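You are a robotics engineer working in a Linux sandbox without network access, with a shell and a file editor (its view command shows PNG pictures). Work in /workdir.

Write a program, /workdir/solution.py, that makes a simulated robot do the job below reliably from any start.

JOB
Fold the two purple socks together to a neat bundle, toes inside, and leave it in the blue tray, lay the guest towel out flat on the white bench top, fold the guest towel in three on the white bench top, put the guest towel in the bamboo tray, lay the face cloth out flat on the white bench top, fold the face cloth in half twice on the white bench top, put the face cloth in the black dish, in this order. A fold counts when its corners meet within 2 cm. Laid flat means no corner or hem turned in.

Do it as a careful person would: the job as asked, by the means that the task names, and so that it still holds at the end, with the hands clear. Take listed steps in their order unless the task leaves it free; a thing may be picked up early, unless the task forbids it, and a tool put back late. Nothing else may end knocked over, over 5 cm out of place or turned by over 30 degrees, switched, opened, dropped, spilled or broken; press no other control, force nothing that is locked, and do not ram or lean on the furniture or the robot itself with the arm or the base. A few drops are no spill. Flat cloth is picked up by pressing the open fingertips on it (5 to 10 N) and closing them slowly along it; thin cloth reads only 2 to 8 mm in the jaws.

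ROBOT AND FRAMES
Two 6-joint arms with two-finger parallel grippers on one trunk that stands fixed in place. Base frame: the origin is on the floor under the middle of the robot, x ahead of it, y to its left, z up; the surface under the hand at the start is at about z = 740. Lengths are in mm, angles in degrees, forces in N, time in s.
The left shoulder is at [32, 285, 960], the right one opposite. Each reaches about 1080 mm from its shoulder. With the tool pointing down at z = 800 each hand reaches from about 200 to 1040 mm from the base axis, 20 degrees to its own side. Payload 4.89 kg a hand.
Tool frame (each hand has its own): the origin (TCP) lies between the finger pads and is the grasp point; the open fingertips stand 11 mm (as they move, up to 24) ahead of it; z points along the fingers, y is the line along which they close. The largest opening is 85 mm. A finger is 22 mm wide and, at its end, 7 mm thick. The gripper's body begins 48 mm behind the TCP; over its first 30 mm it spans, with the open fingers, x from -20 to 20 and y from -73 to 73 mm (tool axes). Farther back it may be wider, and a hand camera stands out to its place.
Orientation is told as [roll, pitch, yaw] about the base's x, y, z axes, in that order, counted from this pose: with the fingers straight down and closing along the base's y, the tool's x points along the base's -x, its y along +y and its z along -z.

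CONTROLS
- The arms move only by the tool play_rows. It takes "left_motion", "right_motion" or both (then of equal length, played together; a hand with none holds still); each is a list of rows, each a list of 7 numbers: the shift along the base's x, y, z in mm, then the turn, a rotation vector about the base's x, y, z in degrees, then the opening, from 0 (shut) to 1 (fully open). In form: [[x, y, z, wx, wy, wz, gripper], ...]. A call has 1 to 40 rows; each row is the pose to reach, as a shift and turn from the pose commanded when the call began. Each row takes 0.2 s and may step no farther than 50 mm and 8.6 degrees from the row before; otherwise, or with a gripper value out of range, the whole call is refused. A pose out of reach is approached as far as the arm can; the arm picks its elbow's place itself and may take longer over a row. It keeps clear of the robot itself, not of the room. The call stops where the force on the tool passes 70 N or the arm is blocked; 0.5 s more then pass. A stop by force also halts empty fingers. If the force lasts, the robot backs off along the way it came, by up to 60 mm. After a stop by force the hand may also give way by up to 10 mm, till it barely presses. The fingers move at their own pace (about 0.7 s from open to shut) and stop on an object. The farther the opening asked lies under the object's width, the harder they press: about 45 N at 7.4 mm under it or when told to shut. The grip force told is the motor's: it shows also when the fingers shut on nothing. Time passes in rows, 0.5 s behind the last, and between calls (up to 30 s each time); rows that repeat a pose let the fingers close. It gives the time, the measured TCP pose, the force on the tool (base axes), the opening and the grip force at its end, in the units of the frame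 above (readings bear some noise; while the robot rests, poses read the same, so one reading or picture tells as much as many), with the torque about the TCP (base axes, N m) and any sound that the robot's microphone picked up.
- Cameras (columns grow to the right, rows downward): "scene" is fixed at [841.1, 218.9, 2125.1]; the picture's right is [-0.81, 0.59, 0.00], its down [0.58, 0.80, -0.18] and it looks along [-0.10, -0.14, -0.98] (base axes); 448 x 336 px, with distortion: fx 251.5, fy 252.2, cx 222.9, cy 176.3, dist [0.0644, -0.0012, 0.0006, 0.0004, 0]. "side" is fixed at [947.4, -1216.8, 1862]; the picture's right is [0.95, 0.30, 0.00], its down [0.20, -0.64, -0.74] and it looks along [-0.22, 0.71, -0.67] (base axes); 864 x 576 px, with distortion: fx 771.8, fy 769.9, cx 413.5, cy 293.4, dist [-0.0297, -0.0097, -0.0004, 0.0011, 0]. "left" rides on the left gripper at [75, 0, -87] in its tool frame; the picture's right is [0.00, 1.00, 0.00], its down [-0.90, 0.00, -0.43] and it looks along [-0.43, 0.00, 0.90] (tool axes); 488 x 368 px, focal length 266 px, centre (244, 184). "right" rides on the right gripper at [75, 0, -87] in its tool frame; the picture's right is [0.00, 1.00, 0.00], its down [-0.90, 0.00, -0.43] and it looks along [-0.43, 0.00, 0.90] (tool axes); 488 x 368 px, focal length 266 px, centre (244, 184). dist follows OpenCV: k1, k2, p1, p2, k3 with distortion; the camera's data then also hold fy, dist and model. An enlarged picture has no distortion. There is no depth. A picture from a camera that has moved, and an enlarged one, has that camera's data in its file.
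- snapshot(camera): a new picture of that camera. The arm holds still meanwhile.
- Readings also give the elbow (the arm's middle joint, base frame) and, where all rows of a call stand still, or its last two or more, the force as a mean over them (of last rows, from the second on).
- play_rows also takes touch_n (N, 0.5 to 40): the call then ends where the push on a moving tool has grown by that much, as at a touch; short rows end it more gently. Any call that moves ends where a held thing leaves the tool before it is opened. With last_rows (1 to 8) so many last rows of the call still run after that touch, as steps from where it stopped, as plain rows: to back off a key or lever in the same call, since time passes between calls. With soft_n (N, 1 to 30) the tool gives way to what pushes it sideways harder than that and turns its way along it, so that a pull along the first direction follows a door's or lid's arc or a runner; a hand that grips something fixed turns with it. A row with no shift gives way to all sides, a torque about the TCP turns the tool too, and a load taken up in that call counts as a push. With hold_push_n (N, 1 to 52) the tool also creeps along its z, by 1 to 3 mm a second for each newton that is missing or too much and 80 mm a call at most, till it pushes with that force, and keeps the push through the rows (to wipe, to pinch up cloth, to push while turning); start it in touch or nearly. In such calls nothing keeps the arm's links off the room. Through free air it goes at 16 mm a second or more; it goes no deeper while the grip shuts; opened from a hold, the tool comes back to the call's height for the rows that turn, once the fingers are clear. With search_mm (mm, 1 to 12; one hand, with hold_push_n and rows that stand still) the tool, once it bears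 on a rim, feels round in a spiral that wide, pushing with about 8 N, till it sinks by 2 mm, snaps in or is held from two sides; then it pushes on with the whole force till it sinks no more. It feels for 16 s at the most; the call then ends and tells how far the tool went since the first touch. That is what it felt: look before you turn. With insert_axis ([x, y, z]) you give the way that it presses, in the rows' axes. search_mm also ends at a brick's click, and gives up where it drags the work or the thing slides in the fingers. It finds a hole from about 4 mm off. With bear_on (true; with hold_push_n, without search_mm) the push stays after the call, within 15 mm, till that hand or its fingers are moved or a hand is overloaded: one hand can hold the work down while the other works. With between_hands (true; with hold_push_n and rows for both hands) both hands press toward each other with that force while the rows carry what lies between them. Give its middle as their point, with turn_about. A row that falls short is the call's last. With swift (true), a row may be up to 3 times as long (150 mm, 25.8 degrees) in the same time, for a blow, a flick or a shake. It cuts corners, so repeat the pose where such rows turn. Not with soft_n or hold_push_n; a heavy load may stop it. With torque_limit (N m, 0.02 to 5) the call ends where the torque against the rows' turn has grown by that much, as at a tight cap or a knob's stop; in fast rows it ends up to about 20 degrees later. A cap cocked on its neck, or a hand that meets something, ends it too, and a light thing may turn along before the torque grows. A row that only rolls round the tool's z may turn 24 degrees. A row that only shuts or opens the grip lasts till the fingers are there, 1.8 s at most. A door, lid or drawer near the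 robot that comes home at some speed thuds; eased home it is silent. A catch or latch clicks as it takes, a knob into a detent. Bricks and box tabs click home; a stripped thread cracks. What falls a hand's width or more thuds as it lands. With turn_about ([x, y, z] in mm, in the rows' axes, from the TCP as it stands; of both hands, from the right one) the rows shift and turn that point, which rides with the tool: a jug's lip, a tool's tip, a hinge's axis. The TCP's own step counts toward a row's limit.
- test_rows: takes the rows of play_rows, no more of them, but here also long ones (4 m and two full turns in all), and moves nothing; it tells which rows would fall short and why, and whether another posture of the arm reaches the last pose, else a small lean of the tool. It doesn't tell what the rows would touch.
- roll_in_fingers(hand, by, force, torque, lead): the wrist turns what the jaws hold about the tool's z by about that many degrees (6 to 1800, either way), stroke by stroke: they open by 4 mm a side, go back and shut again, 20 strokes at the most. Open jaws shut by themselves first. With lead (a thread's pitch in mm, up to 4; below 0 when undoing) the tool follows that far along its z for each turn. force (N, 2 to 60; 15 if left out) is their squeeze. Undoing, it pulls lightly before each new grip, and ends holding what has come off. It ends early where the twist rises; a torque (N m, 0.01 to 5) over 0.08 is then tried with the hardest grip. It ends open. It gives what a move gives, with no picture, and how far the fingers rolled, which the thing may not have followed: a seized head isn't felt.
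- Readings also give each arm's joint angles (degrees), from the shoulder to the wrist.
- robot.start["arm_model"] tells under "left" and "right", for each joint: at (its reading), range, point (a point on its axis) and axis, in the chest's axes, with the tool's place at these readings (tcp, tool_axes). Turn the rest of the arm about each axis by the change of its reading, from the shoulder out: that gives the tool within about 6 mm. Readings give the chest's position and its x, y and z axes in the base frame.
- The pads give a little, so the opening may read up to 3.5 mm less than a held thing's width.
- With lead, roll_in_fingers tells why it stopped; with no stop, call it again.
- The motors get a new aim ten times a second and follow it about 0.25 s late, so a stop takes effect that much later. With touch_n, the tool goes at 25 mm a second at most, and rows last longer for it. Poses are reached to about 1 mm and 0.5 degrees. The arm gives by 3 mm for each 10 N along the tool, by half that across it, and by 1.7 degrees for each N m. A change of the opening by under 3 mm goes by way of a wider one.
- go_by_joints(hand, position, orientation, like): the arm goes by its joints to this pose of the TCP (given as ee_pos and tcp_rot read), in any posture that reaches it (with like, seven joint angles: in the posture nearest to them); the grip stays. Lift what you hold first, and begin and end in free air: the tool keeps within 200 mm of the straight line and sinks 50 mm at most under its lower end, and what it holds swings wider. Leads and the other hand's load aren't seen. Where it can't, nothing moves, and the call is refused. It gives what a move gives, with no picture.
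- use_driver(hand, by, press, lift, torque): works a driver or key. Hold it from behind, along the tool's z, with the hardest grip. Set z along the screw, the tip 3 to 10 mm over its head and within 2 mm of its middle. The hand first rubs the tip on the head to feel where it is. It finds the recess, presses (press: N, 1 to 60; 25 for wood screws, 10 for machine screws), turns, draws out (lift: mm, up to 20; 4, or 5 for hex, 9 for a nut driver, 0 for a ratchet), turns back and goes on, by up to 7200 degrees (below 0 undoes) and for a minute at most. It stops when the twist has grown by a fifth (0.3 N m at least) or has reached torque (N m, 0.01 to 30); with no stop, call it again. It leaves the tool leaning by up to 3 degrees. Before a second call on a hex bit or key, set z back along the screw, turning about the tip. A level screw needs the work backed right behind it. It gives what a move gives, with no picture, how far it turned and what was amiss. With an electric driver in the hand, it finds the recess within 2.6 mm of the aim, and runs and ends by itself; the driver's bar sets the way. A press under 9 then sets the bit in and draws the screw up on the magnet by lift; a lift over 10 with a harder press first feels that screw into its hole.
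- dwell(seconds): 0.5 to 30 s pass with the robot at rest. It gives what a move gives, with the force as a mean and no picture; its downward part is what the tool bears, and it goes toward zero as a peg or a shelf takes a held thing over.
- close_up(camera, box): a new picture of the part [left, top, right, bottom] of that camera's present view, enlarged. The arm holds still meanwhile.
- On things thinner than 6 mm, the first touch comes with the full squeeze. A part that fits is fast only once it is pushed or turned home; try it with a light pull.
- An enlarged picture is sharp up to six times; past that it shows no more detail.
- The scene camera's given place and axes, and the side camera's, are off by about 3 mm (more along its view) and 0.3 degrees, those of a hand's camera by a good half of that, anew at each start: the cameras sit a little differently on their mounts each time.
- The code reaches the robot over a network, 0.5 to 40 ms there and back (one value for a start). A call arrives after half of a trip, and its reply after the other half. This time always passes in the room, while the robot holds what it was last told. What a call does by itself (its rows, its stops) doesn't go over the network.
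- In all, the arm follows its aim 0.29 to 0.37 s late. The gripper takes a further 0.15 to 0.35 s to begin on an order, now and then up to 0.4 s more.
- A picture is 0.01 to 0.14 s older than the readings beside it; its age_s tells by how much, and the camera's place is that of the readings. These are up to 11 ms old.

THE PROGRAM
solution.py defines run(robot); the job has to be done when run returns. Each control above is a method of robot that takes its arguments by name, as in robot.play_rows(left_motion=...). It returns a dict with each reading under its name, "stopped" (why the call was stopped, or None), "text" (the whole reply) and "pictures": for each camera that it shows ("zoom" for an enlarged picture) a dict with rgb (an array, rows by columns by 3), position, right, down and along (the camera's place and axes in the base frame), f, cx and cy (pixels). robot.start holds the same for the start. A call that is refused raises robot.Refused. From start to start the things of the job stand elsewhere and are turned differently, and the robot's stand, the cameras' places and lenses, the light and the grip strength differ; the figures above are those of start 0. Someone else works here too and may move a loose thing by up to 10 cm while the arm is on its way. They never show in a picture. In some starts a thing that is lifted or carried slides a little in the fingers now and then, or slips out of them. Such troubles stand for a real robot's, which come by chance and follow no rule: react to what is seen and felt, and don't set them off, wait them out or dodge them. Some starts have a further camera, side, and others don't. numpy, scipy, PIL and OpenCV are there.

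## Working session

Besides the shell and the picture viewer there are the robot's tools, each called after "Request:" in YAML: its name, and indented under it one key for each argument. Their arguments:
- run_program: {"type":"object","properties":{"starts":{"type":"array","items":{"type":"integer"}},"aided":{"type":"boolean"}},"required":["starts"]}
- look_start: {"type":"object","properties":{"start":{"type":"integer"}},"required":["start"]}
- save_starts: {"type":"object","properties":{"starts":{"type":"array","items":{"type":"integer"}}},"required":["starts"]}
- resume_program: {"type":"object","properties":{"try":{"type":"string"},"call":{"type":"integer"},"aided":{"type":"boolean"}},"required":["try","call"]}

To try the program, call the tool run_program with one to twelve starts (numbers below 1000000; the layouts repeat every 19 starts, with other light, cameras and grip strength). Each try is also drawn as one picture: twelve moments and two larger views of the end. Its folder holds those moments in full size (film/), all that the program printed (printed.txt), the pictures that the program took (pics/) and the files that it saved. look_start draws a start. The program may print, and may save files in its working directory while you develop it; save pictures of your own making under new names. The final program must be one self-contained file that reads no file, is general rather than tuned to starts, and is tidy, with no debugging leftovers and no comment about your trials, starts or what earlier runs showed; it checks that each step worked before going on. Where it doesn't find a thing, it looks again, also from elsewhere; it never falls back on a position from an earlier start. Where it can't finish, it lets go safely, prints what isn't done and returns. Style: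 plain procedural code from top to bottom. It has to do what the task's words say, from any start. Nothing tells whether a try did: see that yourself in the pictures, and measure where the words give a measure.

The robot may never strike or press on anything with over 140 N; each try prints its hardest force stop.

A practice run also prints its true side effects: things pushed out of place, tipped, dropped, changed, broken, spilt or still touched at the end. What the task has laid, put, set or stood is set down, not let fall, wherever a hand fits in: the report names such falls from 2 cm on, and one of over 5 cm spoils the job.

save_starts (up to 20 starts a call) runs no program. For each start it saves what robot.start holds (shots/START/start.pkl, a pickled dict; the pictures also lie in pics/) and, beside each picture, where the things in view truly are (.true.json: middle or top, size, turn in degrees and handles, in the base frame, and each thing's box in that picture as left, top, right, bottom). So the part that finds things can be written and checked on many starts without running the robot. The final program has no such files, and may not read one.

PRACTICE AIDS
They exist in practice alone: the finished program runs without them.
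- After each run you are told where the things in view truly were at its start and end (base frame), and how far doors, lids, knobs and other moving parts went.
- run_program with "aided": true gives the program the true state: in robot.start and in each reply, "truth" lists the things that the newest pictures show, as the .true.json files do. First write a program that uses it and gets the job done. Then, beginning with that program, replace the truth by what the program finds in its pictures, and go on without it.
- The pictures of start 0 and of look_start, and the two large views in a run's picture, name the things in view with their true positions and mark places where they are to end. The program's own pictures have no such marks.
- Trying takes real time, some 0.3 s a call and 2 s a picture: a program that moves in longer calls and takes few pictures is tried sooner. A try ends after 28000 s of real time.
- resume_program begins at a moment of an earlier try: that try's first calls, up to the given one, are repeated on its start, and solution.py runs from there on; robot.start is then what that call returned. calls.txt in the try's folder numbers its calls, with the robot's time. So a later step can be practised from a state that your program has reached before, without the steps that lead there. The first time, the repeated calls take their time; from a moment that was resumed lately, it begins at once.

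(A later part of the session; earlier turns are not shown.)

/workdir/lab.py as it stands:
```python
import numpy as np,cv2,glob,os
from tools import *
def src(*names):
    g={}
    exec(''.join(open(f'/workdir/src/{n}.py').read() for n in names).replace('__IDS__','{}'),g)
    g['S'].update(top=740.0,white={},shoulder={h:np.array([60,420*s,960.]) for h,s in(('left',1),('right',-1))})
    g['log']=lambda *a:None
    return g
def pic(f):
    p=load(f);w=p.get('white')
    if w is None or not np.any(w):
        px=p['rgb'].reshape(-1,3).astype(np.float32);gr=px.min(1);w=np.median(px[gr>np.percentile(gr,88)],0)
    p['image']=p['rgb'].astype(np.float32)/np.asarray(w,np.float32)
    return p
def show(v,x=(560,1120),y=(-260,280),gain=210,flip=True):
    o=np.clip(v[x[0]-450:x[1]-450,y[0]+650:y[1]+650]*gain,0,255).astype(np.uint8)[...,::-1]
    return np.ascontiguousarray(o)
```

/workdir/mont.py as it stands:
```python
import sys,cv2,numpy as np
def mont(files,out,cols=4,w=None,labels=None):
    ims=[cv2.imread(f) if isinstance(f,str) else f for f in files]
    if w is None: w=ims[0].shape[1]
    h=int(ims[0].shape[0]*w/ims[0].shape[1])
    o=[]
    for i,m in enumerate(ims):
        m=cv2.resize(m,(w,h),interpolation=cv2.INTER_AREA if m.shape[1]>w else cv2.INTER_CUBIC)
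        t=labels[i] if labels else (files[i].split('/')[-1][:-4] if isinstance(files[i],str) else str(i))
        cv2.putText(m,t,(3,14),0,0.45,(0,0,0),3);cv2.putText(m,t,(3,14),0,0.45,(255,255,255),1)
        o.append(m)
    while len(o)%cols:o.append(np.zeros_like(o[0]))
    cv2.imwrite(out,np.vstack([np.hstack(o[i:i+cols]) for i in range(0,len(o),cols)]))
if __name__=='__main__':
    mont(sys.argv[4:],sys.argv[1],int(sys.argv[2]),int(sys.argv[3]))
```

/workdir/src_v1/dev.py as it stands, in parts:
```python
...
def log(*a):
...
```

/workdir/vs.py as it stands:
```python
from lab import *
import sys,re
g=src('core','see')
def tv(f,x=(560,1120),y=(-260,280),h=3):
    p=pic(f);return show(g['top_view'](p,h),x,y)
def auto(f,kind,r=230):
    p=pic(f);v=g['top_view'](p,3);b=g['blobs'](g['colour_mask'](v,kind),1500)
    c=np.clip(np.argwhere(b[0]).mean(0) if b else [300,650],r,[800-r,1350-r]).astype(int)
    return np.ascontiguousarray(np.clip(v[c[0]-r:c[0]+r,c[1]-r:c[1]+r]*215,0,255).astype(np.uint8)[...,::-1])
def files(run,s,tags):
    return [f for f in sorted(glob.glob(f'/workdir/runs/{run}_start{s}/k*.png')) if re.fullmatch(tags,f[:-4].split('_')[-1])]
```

```bash
cd /workdir; for s in 4 0; do echo == $s; cut -c1-230 runs/006_start$s/log.txt; done; cat runs/006_start4/printed.txt | head -30
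```

```text
== 4
0s/0: {pinch: [36, -2, 0, 0], wipe: 0, back: 25, parts: 3, across: 0, wide: 85} cloth
2s/4: blue tray {middle: [698.0, 513.0], turn: 4.8, mirror: 1, share: 1.0}
2s/4: bamboo tray {middle: [934.0, 403.0], turn: 2.2, mirror: 1, share: 0.9}
2s/5: black dish {middle: [708.0, 314.0], turn: 0.8, mirror: 1, share: 1.0}
2s/7: basket {middle: [782.0, -384.0], turn: 4.0, mirror: 1, share: 1.0}
2s/7: front 579.0 gap [-222.7, 222.8]
6s/14: socks {middle: [657.0, 5.0], turn: 253.5, mirror: -1, share: 1.0} {middle: [936.0, -33.0], turn: 287.2, mirror: 1, share: 1.0}
12s/26: touch left [835.9, 91.4, 742.8] 1.7 felt 3.3 lean [0.3, -0.2]
13s/35: touch right [926.1, -205.7, 743.1] 1.2 felt 3.4 lean [-0.1, 0.1]
17s/68: PINCH left [36, -2, 0, 0] f 4.7 w 3.0 36.7
17s/68: PINCH right [36, -2, 0, 0] f 5.1 w 2.8 35.5
32s/313: stacked {middle: [657.0, 5.0], turn: 253.5, mirror: -1, share: 1.0} 20.4 38486
32s/313: fold left [773.5, 169.0] 139.6
36s/332: touch left [763.7, 156.0, 744.2] 2.1 felt 4.9 lean [-0.0, -0.4]
44s/438: PINCH left [36, -2, 0, 0] f 6.7 w 8.0 5.0
50s/557: laid [[648.0, -19.8, 749.8]]
54s/601: fold right [648.6, -172.3] 128.0
59s/626: touch right [645.5, -157.1, 744.3] 2.5 felt 5.1 lean [0.1, 0.2]
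62s/675: PINCH right [36, -2, 0, 0] f 7.8 w 3.0 36.9
68s/759: laid [[652.4, 28.4, 750.2]]
79s/843: touch left [655.4, 16.0, 752.9] 3.0 felt 13.8 lean [0.4, -0.4]
82s/929: PINCH left [36, -2, 0, 0] f 8.2 w 13.4 37.4
90s/1162: in tray [699.1, 512.8, 763.2]
110s/1259: touch right [822.5, -330.9, 744.4] 1.6 felt 4.9 lean [0.1, -0.2]
114s/1288: PINCH right [36, -2, 0, 0] f 6.8 w 9.8 33.9
124s/1370: length 218.6 {at: [788.7, -49.4], inward: [0.5, -0.9], flaw: 2.2, index: 437}
137s/1441: corners [{at: [918.3, -209.9], inward: [-1.0, -0.3], flaw: 9.2, index: 256}, {at: [927.1, -117.5], inward: [-1.0, -0.2], flaw: 4.9, index: 328}, {at: [905.5, -51.0], inward: [-0.8, -0.6], flaw: 2.2, index: 403}, {at: [8
142s/1459: touch right [796.3, -61.4, 748.9] 2.1 felt 9.5 lean [-0.1, 0.0]
146s/1485: PINCH right [36, -2, 0, 0] f 5.7 w 6.2 29.5
155s/1542: length 264.8 {at: [794.5, 5.2], inward: [-0.0, -1.0], flaw: 2.1, index: 494}
168s/1602: corners [{at: [824.6, -178.9], inward: [0.2, 1.0], flaw: 4.9, index: 147}, {at: [793.6, 6.3], inward: [-0.0, -1.0], flaw: 1.7, index: 646}, {at: [707.7, -85.9], inward: [1.0, 0.1], flaw: 0.4, index: 773}]
173s/1615: touch right [724.2, -83.3, 744.3] 2.4 felt 5.0 lean [0.0, -0.2]
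176s/1631: PINCH right [36, -2, 0, 0] f 7.0 w 2.8 29.6
186s/1691: length 357.1 {at: [669.5, 30.3], inward: [0.8, -0.6], flaw: 0.0, index: 629}
191s/1716: touch left [742.1, 23.9, 746.6] 2.9 felt 7.5 lean [-0.2, -0.1]
198s/1780: PINCH left [36, -2, 0, 0] f 4.5 w 8.5 4.7
203s/1820: stretch True 261.7 [0.2, -2.6, 0.0] [0.4, 1.4, -0.5] 4.5 2.1 stopped in row 7 (right hand): the force on the tool changed by as much as was asked; the commanded pose now lies on the row's line, as far along as the tool 
213s/1896: apex [888.7, -123.4, 789.2] [{at: [680.2, -40.0], inward: [0.9, 0.4], flaw: 0.2, index: 0}]
216s/1923: touch left [692.2, -34.2, 743.7] 1.6 felt 4.1 lean [-0.4, 0.1]
219s/1940: PINCH left [36, -2, 0, 0] f 5.6 w 4.1 31.5
223s/1973: stretch True 218.9 [-0.6, -2.6, -0.7] [0.8, 2.4, 0.0] 4.1 2.1 stopped in row 3 (left hand): the force on the tool changed by as much as was asked; the commanded pose now lies on the row's line, as far along as the tool 
228s/2022: laid [848.0, 105.9, 746.7] [846.5, -105.3, 748.5] [848.1, 111.9, 772.2, -44.6, -0.2, -14.7, 0.0] [-0.1, -1.2, 0.3] [-0.4, 1.3, 3.2]
233s/2040: quad [268.4, 264.0, 258.9, 268.8] 70869 70548
233s/2040: FLAT 2
== 0
0s/0: {pinch: [36, -2, 0, 0], wipe: 45, back: 0, parts: 3, across: 1, wide: 85} towel
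2s/4: blue tray {middle: [715.0, 520.0], turn: 2.5, mirror: 1, share: 1.0}
2s/4: bamboo tray {middle: [935.0, 441.0], turn: 1.5, mirror: 1, share: 1.0}
2s/5: black dish {middle: [707.0, 315.0], turn: 1.5, mirror: 1, share: 0.9}
2s/7: basket {middle: [772.0, -364.0], turn: -0.8, mirror: 1, share: 1.0}
2s/7: front 578.0 gap [-211.8, 222.7]
6s/16: socks {middle: [660.0, -9.0], turn: 108.0, mirror: 1, share: 1.0} {middle: [936.0, -23.0], turn: 75.2, mirror: -1, share: 1.0}
12s/30: touch left [917.0, 150.2, 742.9] 1.3 felt 3.3 lean [0.2, 0.1]
14s/40: touch right [839.4, -153.1, 742.7] 0.6 felt 2.9 lean [0.3, 0.0]
21s/110: PINCH left [36, -2, 0, 0] f 2.7 w 3.0 43.1
21s/110: PINCH right [36, -2, 0, 0] f 6.5 w 3.3 30.9
37s/263: stacked {middle: [660.0, -4.0], turn: 107.2, mirror: 1, share: 1.0} 23.0 39291
37s/263: fold right [777.6, -165.5] 138.2
43s/284: touch right [767.4, -154.6, 744.5] 1.8 felt 5.0 lean [-0.1, -0.1]
46s/321: PINCH right [36, -2, 0, 0] f 4.2 w 2.8 37.3
51s/393: laid [[650.7, 19.7, 748.2]]
56s/423: fold right [775.8, -163.8] 135.7
60s/437: touch right [765.2, -150.7, 742.8] 1.5 felt 3.2 lean [-0.1, -0.1]
63s/478: PINCH right [36, -2, 0, 0] f 6.1 w 3.7 42.1
68s/561: laid [[650.5, 16.2, 750.4]]
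73s/606: fold left [651.2, 186.9] 141.8
78s/628: touch left [650.1, 171.3, 744.5] 3.6 felt 5.6 lean [0.1, -0.0]
80s/672: PINCH left [36, -2, 0, 0] f 5.3 w 3.1 27.6
86s/767: laid [[659.9, -40.6, 754.9]]
96s/873: touch left [667.2, -31.8, 746.8] 2.0 felt 7.4 lean [0.4, 0.0]
100s/957: PINCH left [36, -2, 0, 0] f 10.4 w 13.1 44.7
108s/1203: in tray [715.8, 521.2, 760.0]
130s/1286: touch right [704.4, -343.8, 748.5] 2.6 felt 9.3 lean [0.1, -0.2]
134s/1333: PINCH right [36, -2, 0, 0] f 7.3 w 10.8 43.0
146s/1460: length 256.3 {at: [872.7, -87.7], inward: [-0.3, -1.0], flaw: 0.6, index: 219}
161s/1552: corners [{at: [853.6, -87.1], inward: [0.4, -0.9], flaw: 6.7, index: 465}, {at: [846.7, -99.0], inward: [0.9, -0.5], flaw: 6.9, index: 491}, {at: [803.1, -169.9], inward: [1.0, -0.2], flaw: 4.3, index: 568}]
166s/1569: touch right [819.2, -173.2, 752.5] 4.1 felt 13.7 lean [0.7, -0.0]
168s/1590: PINCH right [36, -2, 0, 0] f 3.7 w 0.0 33.2
168s/1590: RETRY the fingers shut on nothing
176s/1625: corners [{at: [803.9, -197.2], inward: [0.8, 0.5], flaw: 5.0, index: 27}, {at: [842.1, -50.9], inward: [0.3, -1.0], flaw: 4.4, index: 486}, {at: [793.8, -163.5], inward: [1.0, -0.2], flaw: 4.6, index: 636}]
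181s/1643: touch right [847.7, -66.1, 750.8] 1.9 felt 11.4 lean [0.2, -0.0]
184s/1677: PINCH right [36, -2, 0, 0] f 5.4 w 3.2 45.2
194s/1763: length 418.5 {at: [659.8, -38.6], inward: [1.0, -0.0], flaw: 0.1, index: 795}
209s/1839: quad [273.1, 251.0, 129.3, 104.9] 38284 30801
209s/1839: corners [{at: [755.4, -170.7], inward: [0.5, 0.8], flaw: 3.6, index: 177}, {at: [861.8, 49.1], inward: [-0.3, -1.0], flaw: 0.0, index: 559}, {at: [733.2, 36.6], inward: [-0.0, -1.0], flaw: 0.5, index: 715}, {at: [660.0,
214s/1859: touch right [677.0, -39.3, 747.2] 1.7 felt 7.7 lean [0.2, -0.3]
221s/1904: PINCH right [36, -2, 0, 0] f 6.6 w 8.2 9.5
232s/1985: length 388.5 {at: [704.0, -30.1], inward: [0.7, -0.7], flaw: 2.3, index: 693}
246s/2051: END it does not lie flat
```

```bash
cd /workdir; python - <<'E'
from vs import *
from mont import mont
ims=[];L=[]
for s in (3,4,16):
    for f in files('006',s,'tip|look|span|apex|hold')[-5:]:
        t=f[:-4].split('_')[-1]
        ims.append(cv2.resize(cv2.imread(f),(400,400)) if t in('span','hold') else tv(f,(560,1060),(-250,250)));L.append(f'{s} '+f.split('/')[-1][:-4])
mont(ims,'v/a.png',5,360,L)
E
```

```text
(no output)
```

View /workdir/v/a.png

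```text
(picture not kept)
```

```bash
cd /workdir; python - <<'E'
from vs import *
from mont import mont
import json
ims=[];L=[]
for s in (0,2,5,7,8,13,1,6,11):
    lg=open(f'runs/006_start{s}/log.txt').read()
    if 'towel' not in lg.split('\n')[0]: continue
    print(s,[l.split('length')[1][:7] for l in lg.split('\n') if 'length' in l])
    for f in files('006',s,'look')[-4:]:
        ims.append(tv(f,(560,1060),(-250,250)));L.append(f'{s} '+f.split('/')[-1][:-4])
mont(ims,'v/a.png',6,300,L)
E
```

```text
0 [' 256.3 ', ' 418.5 ', ' 388.5 ']
2 [' 273.8 ', ' 428.4 ', ' 463.9 ', ' 412.1 ']
5 [' 251.1 ', ' 453.4 ', ' 405.1 ', ' 451.2 ']
7 [' 316.2 ', ' 368.0 ', ' 420.1 ', ' 410.9 ']
8 [' 303.0 ', ' 264.3 ', ' 368.4 ', ' 371.7 ']
13 [' 279.7 ', ' 432.8 ', ' 397.2 ']
```

View /workdir/v/a.png

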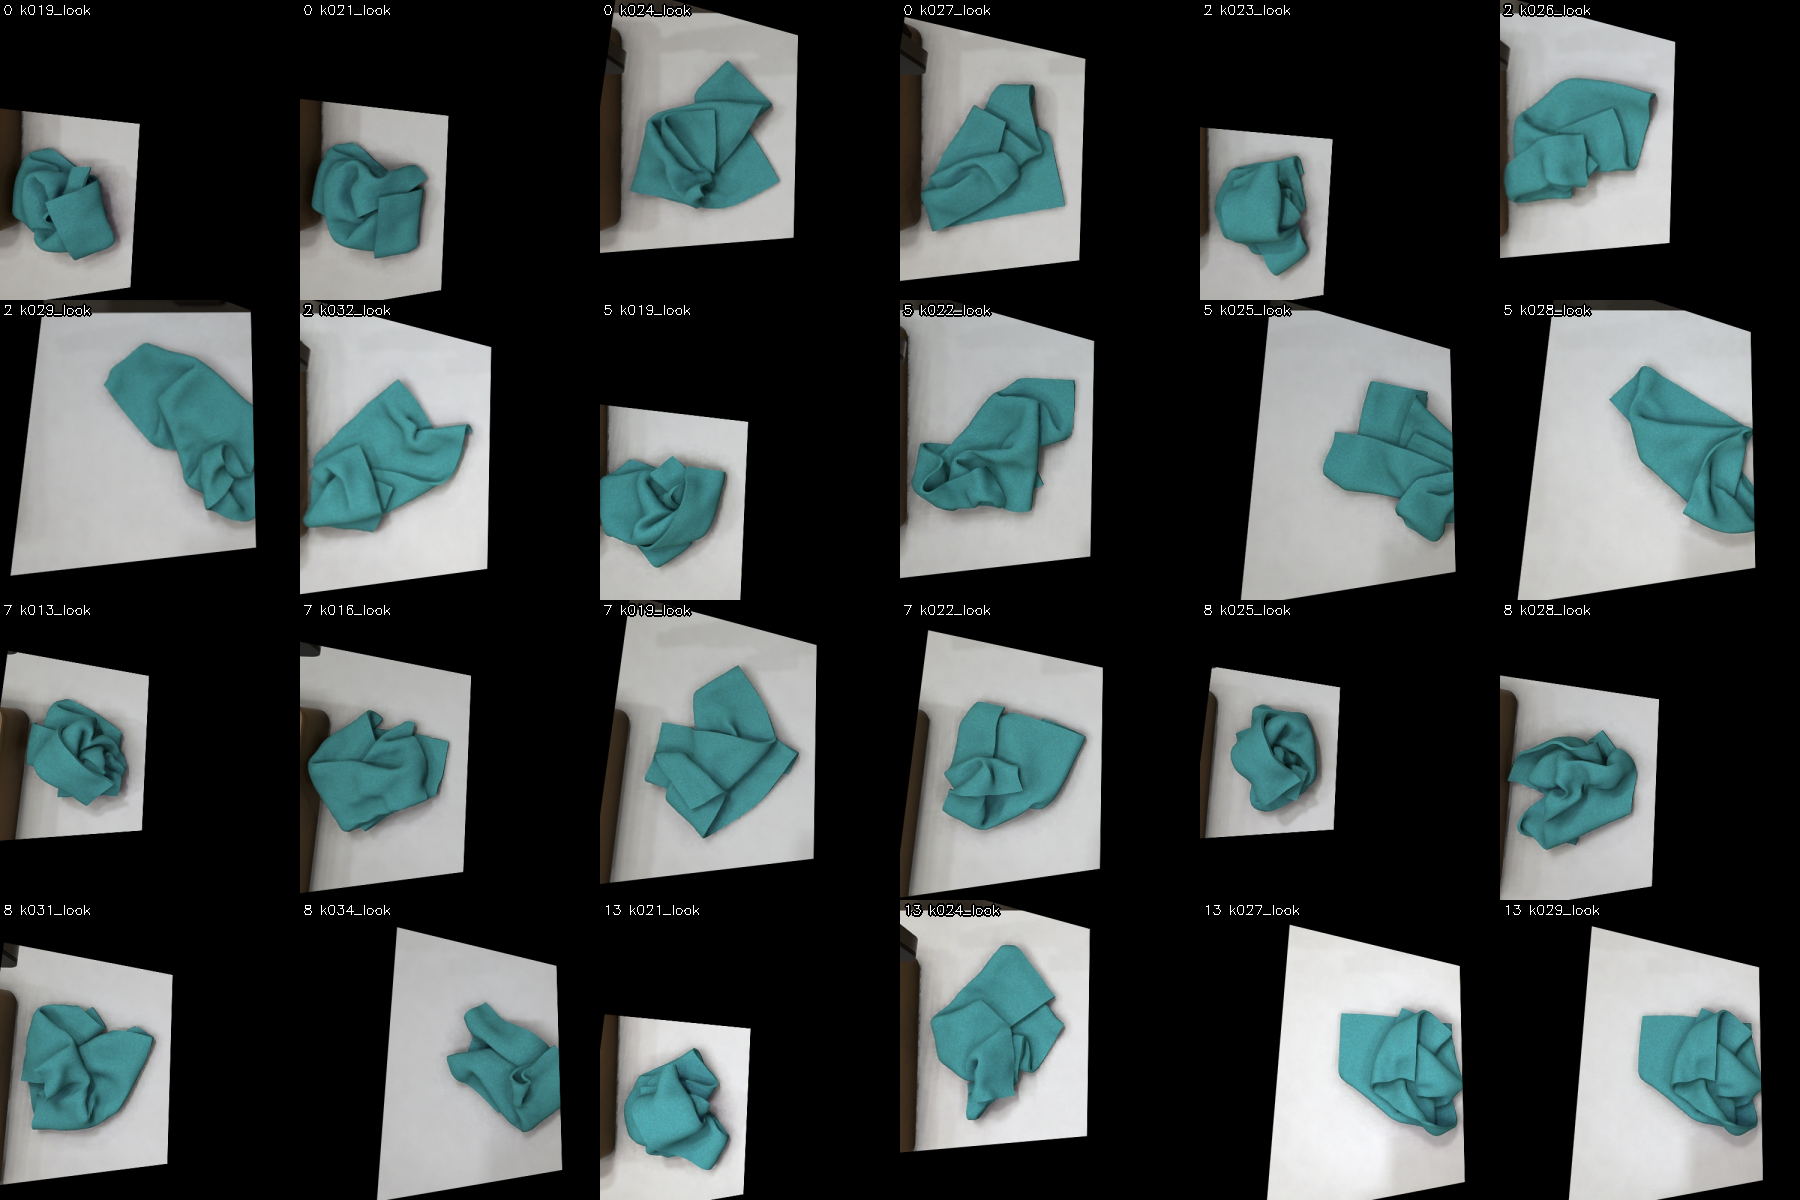

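```bash
cd /workdir; for s in 1 2 3 5 6 7 8 11 13 16; do echo == $s $(head -1 runs/006_start$s/log.txt | cut -c7-); grep -E "PINCH|RETRY|length|stretch|SOCKS" runs/006_start$s/log.txt | sed -E 's/\/[0-9]+:/:/; s/\[[0-9]+, -?[0-9]+, [01], [05]\]//; s/PINCH //; s/\{at.*flaw/flaw/; s/, index.*//; s/stopped in.*//; s/the cloth slipped or.*/SLIP/; s/the fingers shut on nothing/EMPTY/' | cut -c1-60 | tr '\n' '|' ; echo; done; cat kin.py
```

```text
== 1 {pinch: [32, 9, 1, 0], wipe: 0, back: 25, parts: 3, across: 1, wide: 85} cloth
15s: left  f 4.4 w 3.5 27.0|15s: right  f 5.9 w 3.5 3.8|36s: right  f 4.8 w 2.7 12.5|52s: right  f 4.2 w 4.0 2.5|68s: left  f 5.5 w 5.0 7.2|84s: left  f 4.3 w 4.9 5.7|102s: left  f 6.5 w 12.9 26.9|135s: right  f 6.4 w 10.3 26.0|146s: length 232.1 flaw: 1.6|166s: right  f 5.3 w 5.1 18.7|174s: length 291.0 flaw: 0.7|195s: right  f 5.6 w 6.7 11.9|205s: length 297.9 flaw: 0.1|225s: left  f 3.5 w 4.3 3.8|236s: length 359.1 flaw: 0.0|243s: right  f 5.2 w 8.5 26.8|249s: stretch True 303.9 [1.3, -3.2, -0.2] [-0.5, 2.7, -0.7]|263s: right  f 4.5 w 4.8 26.7|268s: stretch True 223.3 [-0.9, -1.3, -0.1] [0.7, 1.0, -0.2]|
== 2 {pinch: [26, 8, 1, 0], wipe: 0, back: 0, parts: 4, across: 1, wide: 85} towel
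16s: left  f 5.1 w 2.0 17.5|16s: right  f 3.1 w 3.6 23.0|37s: left  f 4.4 w 3.6 3.4|54s: left  f 4.1 w 3.2 22.9|72s: left  f 4.1 w 4.5 4.6|90s: right  f 3.7 w 3.8 22.7|107s: right  f 5.5 w 4.1 5.2|126s: left  f 5.4 w 15.0 23.1|158s: right  f 7.3 w 13.2 23.2|169s: length 273.8 flaw: 11.2|189s: right  f 5.7 w 3.3 16.1|199s: length 428.4 flaw: 0.6|219s: left  f 5.1 w 4.4 22.8|229s: length 463.9 flaw: 3.0|251s: right  f 5.6 w 3.6 22.8|262s: length 412.1 flaw: 2.7|
== 3 {pinch: [36, -2, 1, 5], wipe: 45, back: 0, parts: 4, across: 1, wide: 85} cloth
16s: left  f 1.3 w 0.1 1.3|16s: right  f 3.6 w 4.2 4.4|16s: SOCKS EMPTY|42s: left  f 6.4 w 6.7 5.1|66s: left  f 6.7 w 5.7 7.9|94s: right  f 11.1 w 9.0 29.8|104s: length 193.3 flaw: 0.9|123s: right  f 5.1 w 5.0 4.1|132s: length 360.9 flaw: 0.1|139s: left  f 7.3 w 5.6 27.0|145s: stretch True 295.3 [-0.2, -2.6, 0.2] [0.8, 2.2, -0.2] |161s: left  f 5.1 w 3.2 13.7|165s: stretch True 234.0 [0.4, -1.6, -0.1] [0.2, 0.4, 0.0] 2|188s: left  f 7.1 w 3.2 11.1|188s: right  f 7.9 w 4.3 9.6|195s: stretch True 242.6 [-0.2, -0.3, -0.5] [0.1, 1.4, -0.1]|
== 5 {pinch: [32, 9, 1, 0], wipe: 0, back: 0, parts: 3, across: 0, wide: 85} towel
14s: left  f 4.1 w 5.0 4.6|14s: right  f 6.4 w 4.5 5.3|36s: left  f 6.8 w 4.8 17.0|54s: left  f 3.7 w 3.1 27.3|71s: right  f 6.8 w 7.1 10.7|92s: left  f 5.3 w 18.1 23.6|126s: right  f 7.5 w 12.9 24.8|138s: length 251.1 flaw: 2.0|160s: right  f 7.3 w 6.0 12.8|170s: length 453.4 flaw: 0.2|188s: left  f 3.3 w 4.9 8.2|200s: length 405.1 flaw: 0.9|219s: left  f 7.0 w 6.9 8.1|229s: length 451.2 flaw: 0.6|
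== 6 {pinch: [26, 8, 1, 0], wipe: 45, back: 0, parts: 4, across: 0, wide: 85} cloth
16s: left  f 3.5 w 0.0 31.2|16s: right  f 4.9 w 2.7 35.7|16s: SOCKS EMPTY|46s: left  f 8.6 w 6.4 13.8|74s: left  f 6.3 w 6.1 13.6|102s: right  f 7.8 w 9.9 38.5|112s: length 208.1 flaw: 5.0|133s: right  f 4.2 w 0.0 0.7|133s: RETRY EMPTY|148s: right  f 0.1 w 0.2 31.3|148s: RETRY EMPTY|161s: right  f 1.4 w 0.0 29.8|161s: RETRY EMPTY|
== 7 {pinch: [36, -2, 1, 5], wipe: 0, back: 25, parts: 4, across: 0, wide: 85} towel
16s: left  f 4.7 w 3.9 10.5|16s: right  f 0.8 w 0.1 27.2|16s: SOCKS EMPTY|43s: left  f 8.4 w 6.4 10.2|68s: left  f 5.6 w 6.0 12.2|93s: right  f 7.4 w 12.9 32.4|104s: length 316.2 flaw: 1.7|126s: right  f 9.1 w 7.9 31.3|138s: length 368.0 flaw: 0.3|159s: right  f 4.2 w 3.6 34.1|169s: length 420.1 flaw: 0.4|189s: right  f 5.3 w 4.0 33.9|200s: length 410.9 flaw: 0.6|
== 8 {pinch: [36, -2, 0, 0], wipe: 0, back: 0, parts: 4, across: 1, wide: 60} towel
19s: left  f 4.4 w 3.7 30.3|19s: right  f 4.7 w 3.1 29.6|40s: right  f 4.8 w 2.5 30.8|61s: right  f 4.9 w 3.0 30.8|81s: right  f 3.7 w 8.2 23.5|98s: left  f 5.3 w 3.9 30.8|115s: left  f 6.5 w 4.4 25.4|132s: left  f 3.8 w 4.0 30.3|142s: SOCKS the socks did not stay folded|158s: left  f 8.6 w 11.0 30.6|181s: right  f 4.5 w 12.9 29.0|193s: length 303.0 flaw: 2.0|215s: right  f 7.6 w 6.9 24.1|226s: length 264.3 flaw: 3.7|255s: right  f 4.7 w 8.0 4.8|267s: length 368.4 flaw: 5.0|293s: left  f 7.0 w 8.0 4.4|302s: length 371.7 flaw: 1.8|
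== 11 {pinch: [32, 9, 1, 0], wipe: 45, back: 0, parts: 4, across: 1, wide: 60} cloth
16s: left  f 3.9 w 3.2 31.1|16s: right  f 3.6 w 3.2 12.5|38s: right  f 3.5 w 3.0 30.9|52s: right  f 7.2 w 3.6 6.0|66s: right  f 5.8 w 6.4 5.5|82s: left  f 1.8 w 9.0 30.7|102s: left  f 11.0 w 13.0 27.7|132s: right  f 7.5 w 10.5 28.6|142s: length 207.8 flaw: 1.3|162s: right  f 5.0 w 2.9 21.9|172s: length 309.0 flaw: 3.5|178s: left  f 4.9 w 5.5 7.4|184s: stretch True 227.7 [-0.7, 0.0, 0.2] [0.3, -0.1, 0.7] 5|184s: RETRY the cloth slipped|203s: left  f 14.1 w 2.7 30.8|214s: length 344.1 flaw: 0.3|222s: right  f 3.6 w 4.7 8.6|227s: stretch True 253.3 [0.3, -3.4, -0.2] [-1.1, 2.0, -0.5]|242s: right  f 5.4 w 4.7 30.3|247s: stretch True 239.5 [-0.5, -2.5, 0.1] [0.8, 2.0, -0.4] |271s: left  f 5.3 w 4.9 30.8|271s: right  f 4.9 w 3.0 14.0|275s: RETRY SLIP|
== 13 {pinch: [26, 8, 1, 0], wipe: 0, back: 25, parts: 3, across: 1, wide: 60} towel
15s: left  f 4.2 w 3.0 37.4|15s: right  f 5.6 w 1.3 36.2|35s: right  f 5.3 w 2.6 37.8|54s: right  f 4.9 w 3.4 37.8|71s: left  f 5.9 w 1.8 32.7|88s: left  f 6.3 w 3.5 31.4|106s: left  f 8.7 w 9.5 36.3|140s: right  f 7.9 w 10.9 38.1|152s: length 279.7 flaw: 11.9|172s: right  f 3.2 w 3.8 33.2|183s: length 432.8 flaw: 5.1|203s: left  f 4.3 w 4.9 11.1|213s: length 397.2 flaw: 0.1|234s: right  f 4.7 w 0.1 1.7|234s: RETRY EMPTY|
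== 16 {pinch: [36, -2, 1, 5], wipe: 0, back: 0, parts: 3, across: 1, wide: 60} cloth
16s: left  f 4.1 w 4.3 7.1|16s: right  f 2.5 w 3.4 29.0|38s: right  f 7.0 w 5.5 9.3|55s: left  f 9.2 w 3.8 33.6|73s: left  f 7.8 w 13.9 32.6|104s: right  f 7.5 w 8.4 33.4|114s: length 227.2 flaw: 1.1|134s: right  f 9.6 w 3.2 11.3|143s: length 385.6 flaw: 0.2|150s: left  f 4.8 w 4.3 33.6|157s: stretch True 323.3 [-1.6, -2.4, -1.2] [0.3, 3.3, 0.1] |172s: left  f 8.0 w 5.4 5.3|177s: stretch True 245.4 [0.1, -1.3, 0.0] [-0.6, 1.9, -0.4] |198s: left  f 4.6 w 5.5 6.7|198s: right  f 4.6 w 2.6 34.1|201s: RETRY SLIP|222s: left  f 6.5 w 4.0 33.9|234s: length 334.2 flaw: 2.7|240s: right  f 7.7 w 6.0 21.5|247s: stretch True 244.8 [-0.1, -2.3, -0.2] [-1.1, 2.2, -0.1|263s: right  f 7.1 w 3.6 34.0|268s: stretch True 236.8 [0.0, -1.2, -1.0] [0.0, 0.8, 0.2] 2|
"""offline arm model for planning"""
import pickle,numpy as np
from scipy.spatial.transform import Rotation as Rot
AM=pickle.load(open('/workdir/shots/0/start.pkl','rb'))['arm_model']
R0=np.diag([-1.,1,-1]); IDX=[0,1,3,4,5,6]
def orient(r=0,p=0,y=0): return Rot.from_euler('xyz',[r,p,y],degrees=True).as_matrix()@R0
def fk(h,q):
    m=AM[h];R=np.eye(3);t=np.array([0,0,960.]);P=[];A=[]
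    for i,a in zip(IDX,q):
        p=np.array(m['point'][i]);ax=np.array(m['axis'][i]);ax=ax/np.linalg.norm(ax)
        P.append(R@p+t);A.append(R@ax)
        Ri=Rot.from_rotvec(ax*np.radians(a-m['at'][i])).as_matrix()
        t=t+R@(p-Ri@p);R=R@Ri
    return R@np.array(m['tcp'])+t,R@np.array(m['tool_axes']).T,np.array(P),np.array(A)
def home(h): return np.array([AM[h]['at'][i] for i in IDX])
def ik(h,p,R,q=None,n=12):
    q=home(h) if q is None else np.array(q,float)
    lo,hi=np.array([AM[h]['range'][i] for i in IDX]).T
    p0,Ra,_,_=fk(h,q);w=Rot.from_matrix(R@Ra.T).as_rotvec()
    for s in list(np.linspace(0,1,n+1)[1:])+[1]*6:
        pt=p0+(np.array(p)-p0)*s;Rt=Rot.from_rotvec(w*s).as_matrix()@Ra
        for _ in range(3):
            pc,Rc,P,A=fk(h,q)
            J=np.vstack([np.cross(A,pc-P).T,A.T*300])
            e=np.r_[pt-pc,Rot.from_matrix(Rt@Rc.T).as_rotvec()*300]
            dq=np.degrees(np.linalg.solve(J.T@J+np.eye(6)*50,J.T@e))
            q=np.clip(q+np.clip(dq,-15,15),lo,hi)
    return q,np.linalg.norm(e)
def body(h,q):
    p,R,P,A=fk(h,q);inw=(P[4]-P[3]);inw/=np.linalg.norm(inw);d5=(P[5]-100*R[:,2]-P[4]);d5/=np.linalg.norm(d5)
    w3=P[4]+100*d5
    B={'elbow':(P[2]-inw*15,60),'elbow2':(P[2]+inw*150,62),'w1':(P[3]-inw*15,45),'w2':(P[4]-d5*12,45),'w3':(w3-R[:,2]*12,45),'fl':(P[5],42),'grip':(p-R[:,2]*100,45),'cam':(p+R@[75,0,-95],25)}
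    for k in (.25,.5,.75):B['fa%d'%(k*100)]=(P[2]*(1-k)+P[3]*k,42)
    return B
def boxd(c,lo,hi): return np.linalg.norm(np.maximum(0,np.maximum(np.array(lo)-c,c-np.array(hi))))
OBS={'wall':([-2000,640,0],[2000,900,3000]),'handle':([305,585,995],[465,660,1040]),'cab':([960,-570,1360],[1400,660,2500]),'bench':([583,-562,0],[1293,650,740]),'basket':([600,-560,700],[1050,-200,805]),'trays':([618,225,700],[1060,610,772])}
def clear(h,q):
    return sorted((round(boxd(c,*o)-r),n,on) for n,(c,r) in body(h,q).items() for on,o in OBS.items())[:2]
def rep(h,p,R,via=None):
    q=None
    if via is not None: q,_=ik(h,p,via)
    q,e=ik(h,p,R,q);print(h,p,'err',round(e,1),q.round(),clear(h,q));return q
```

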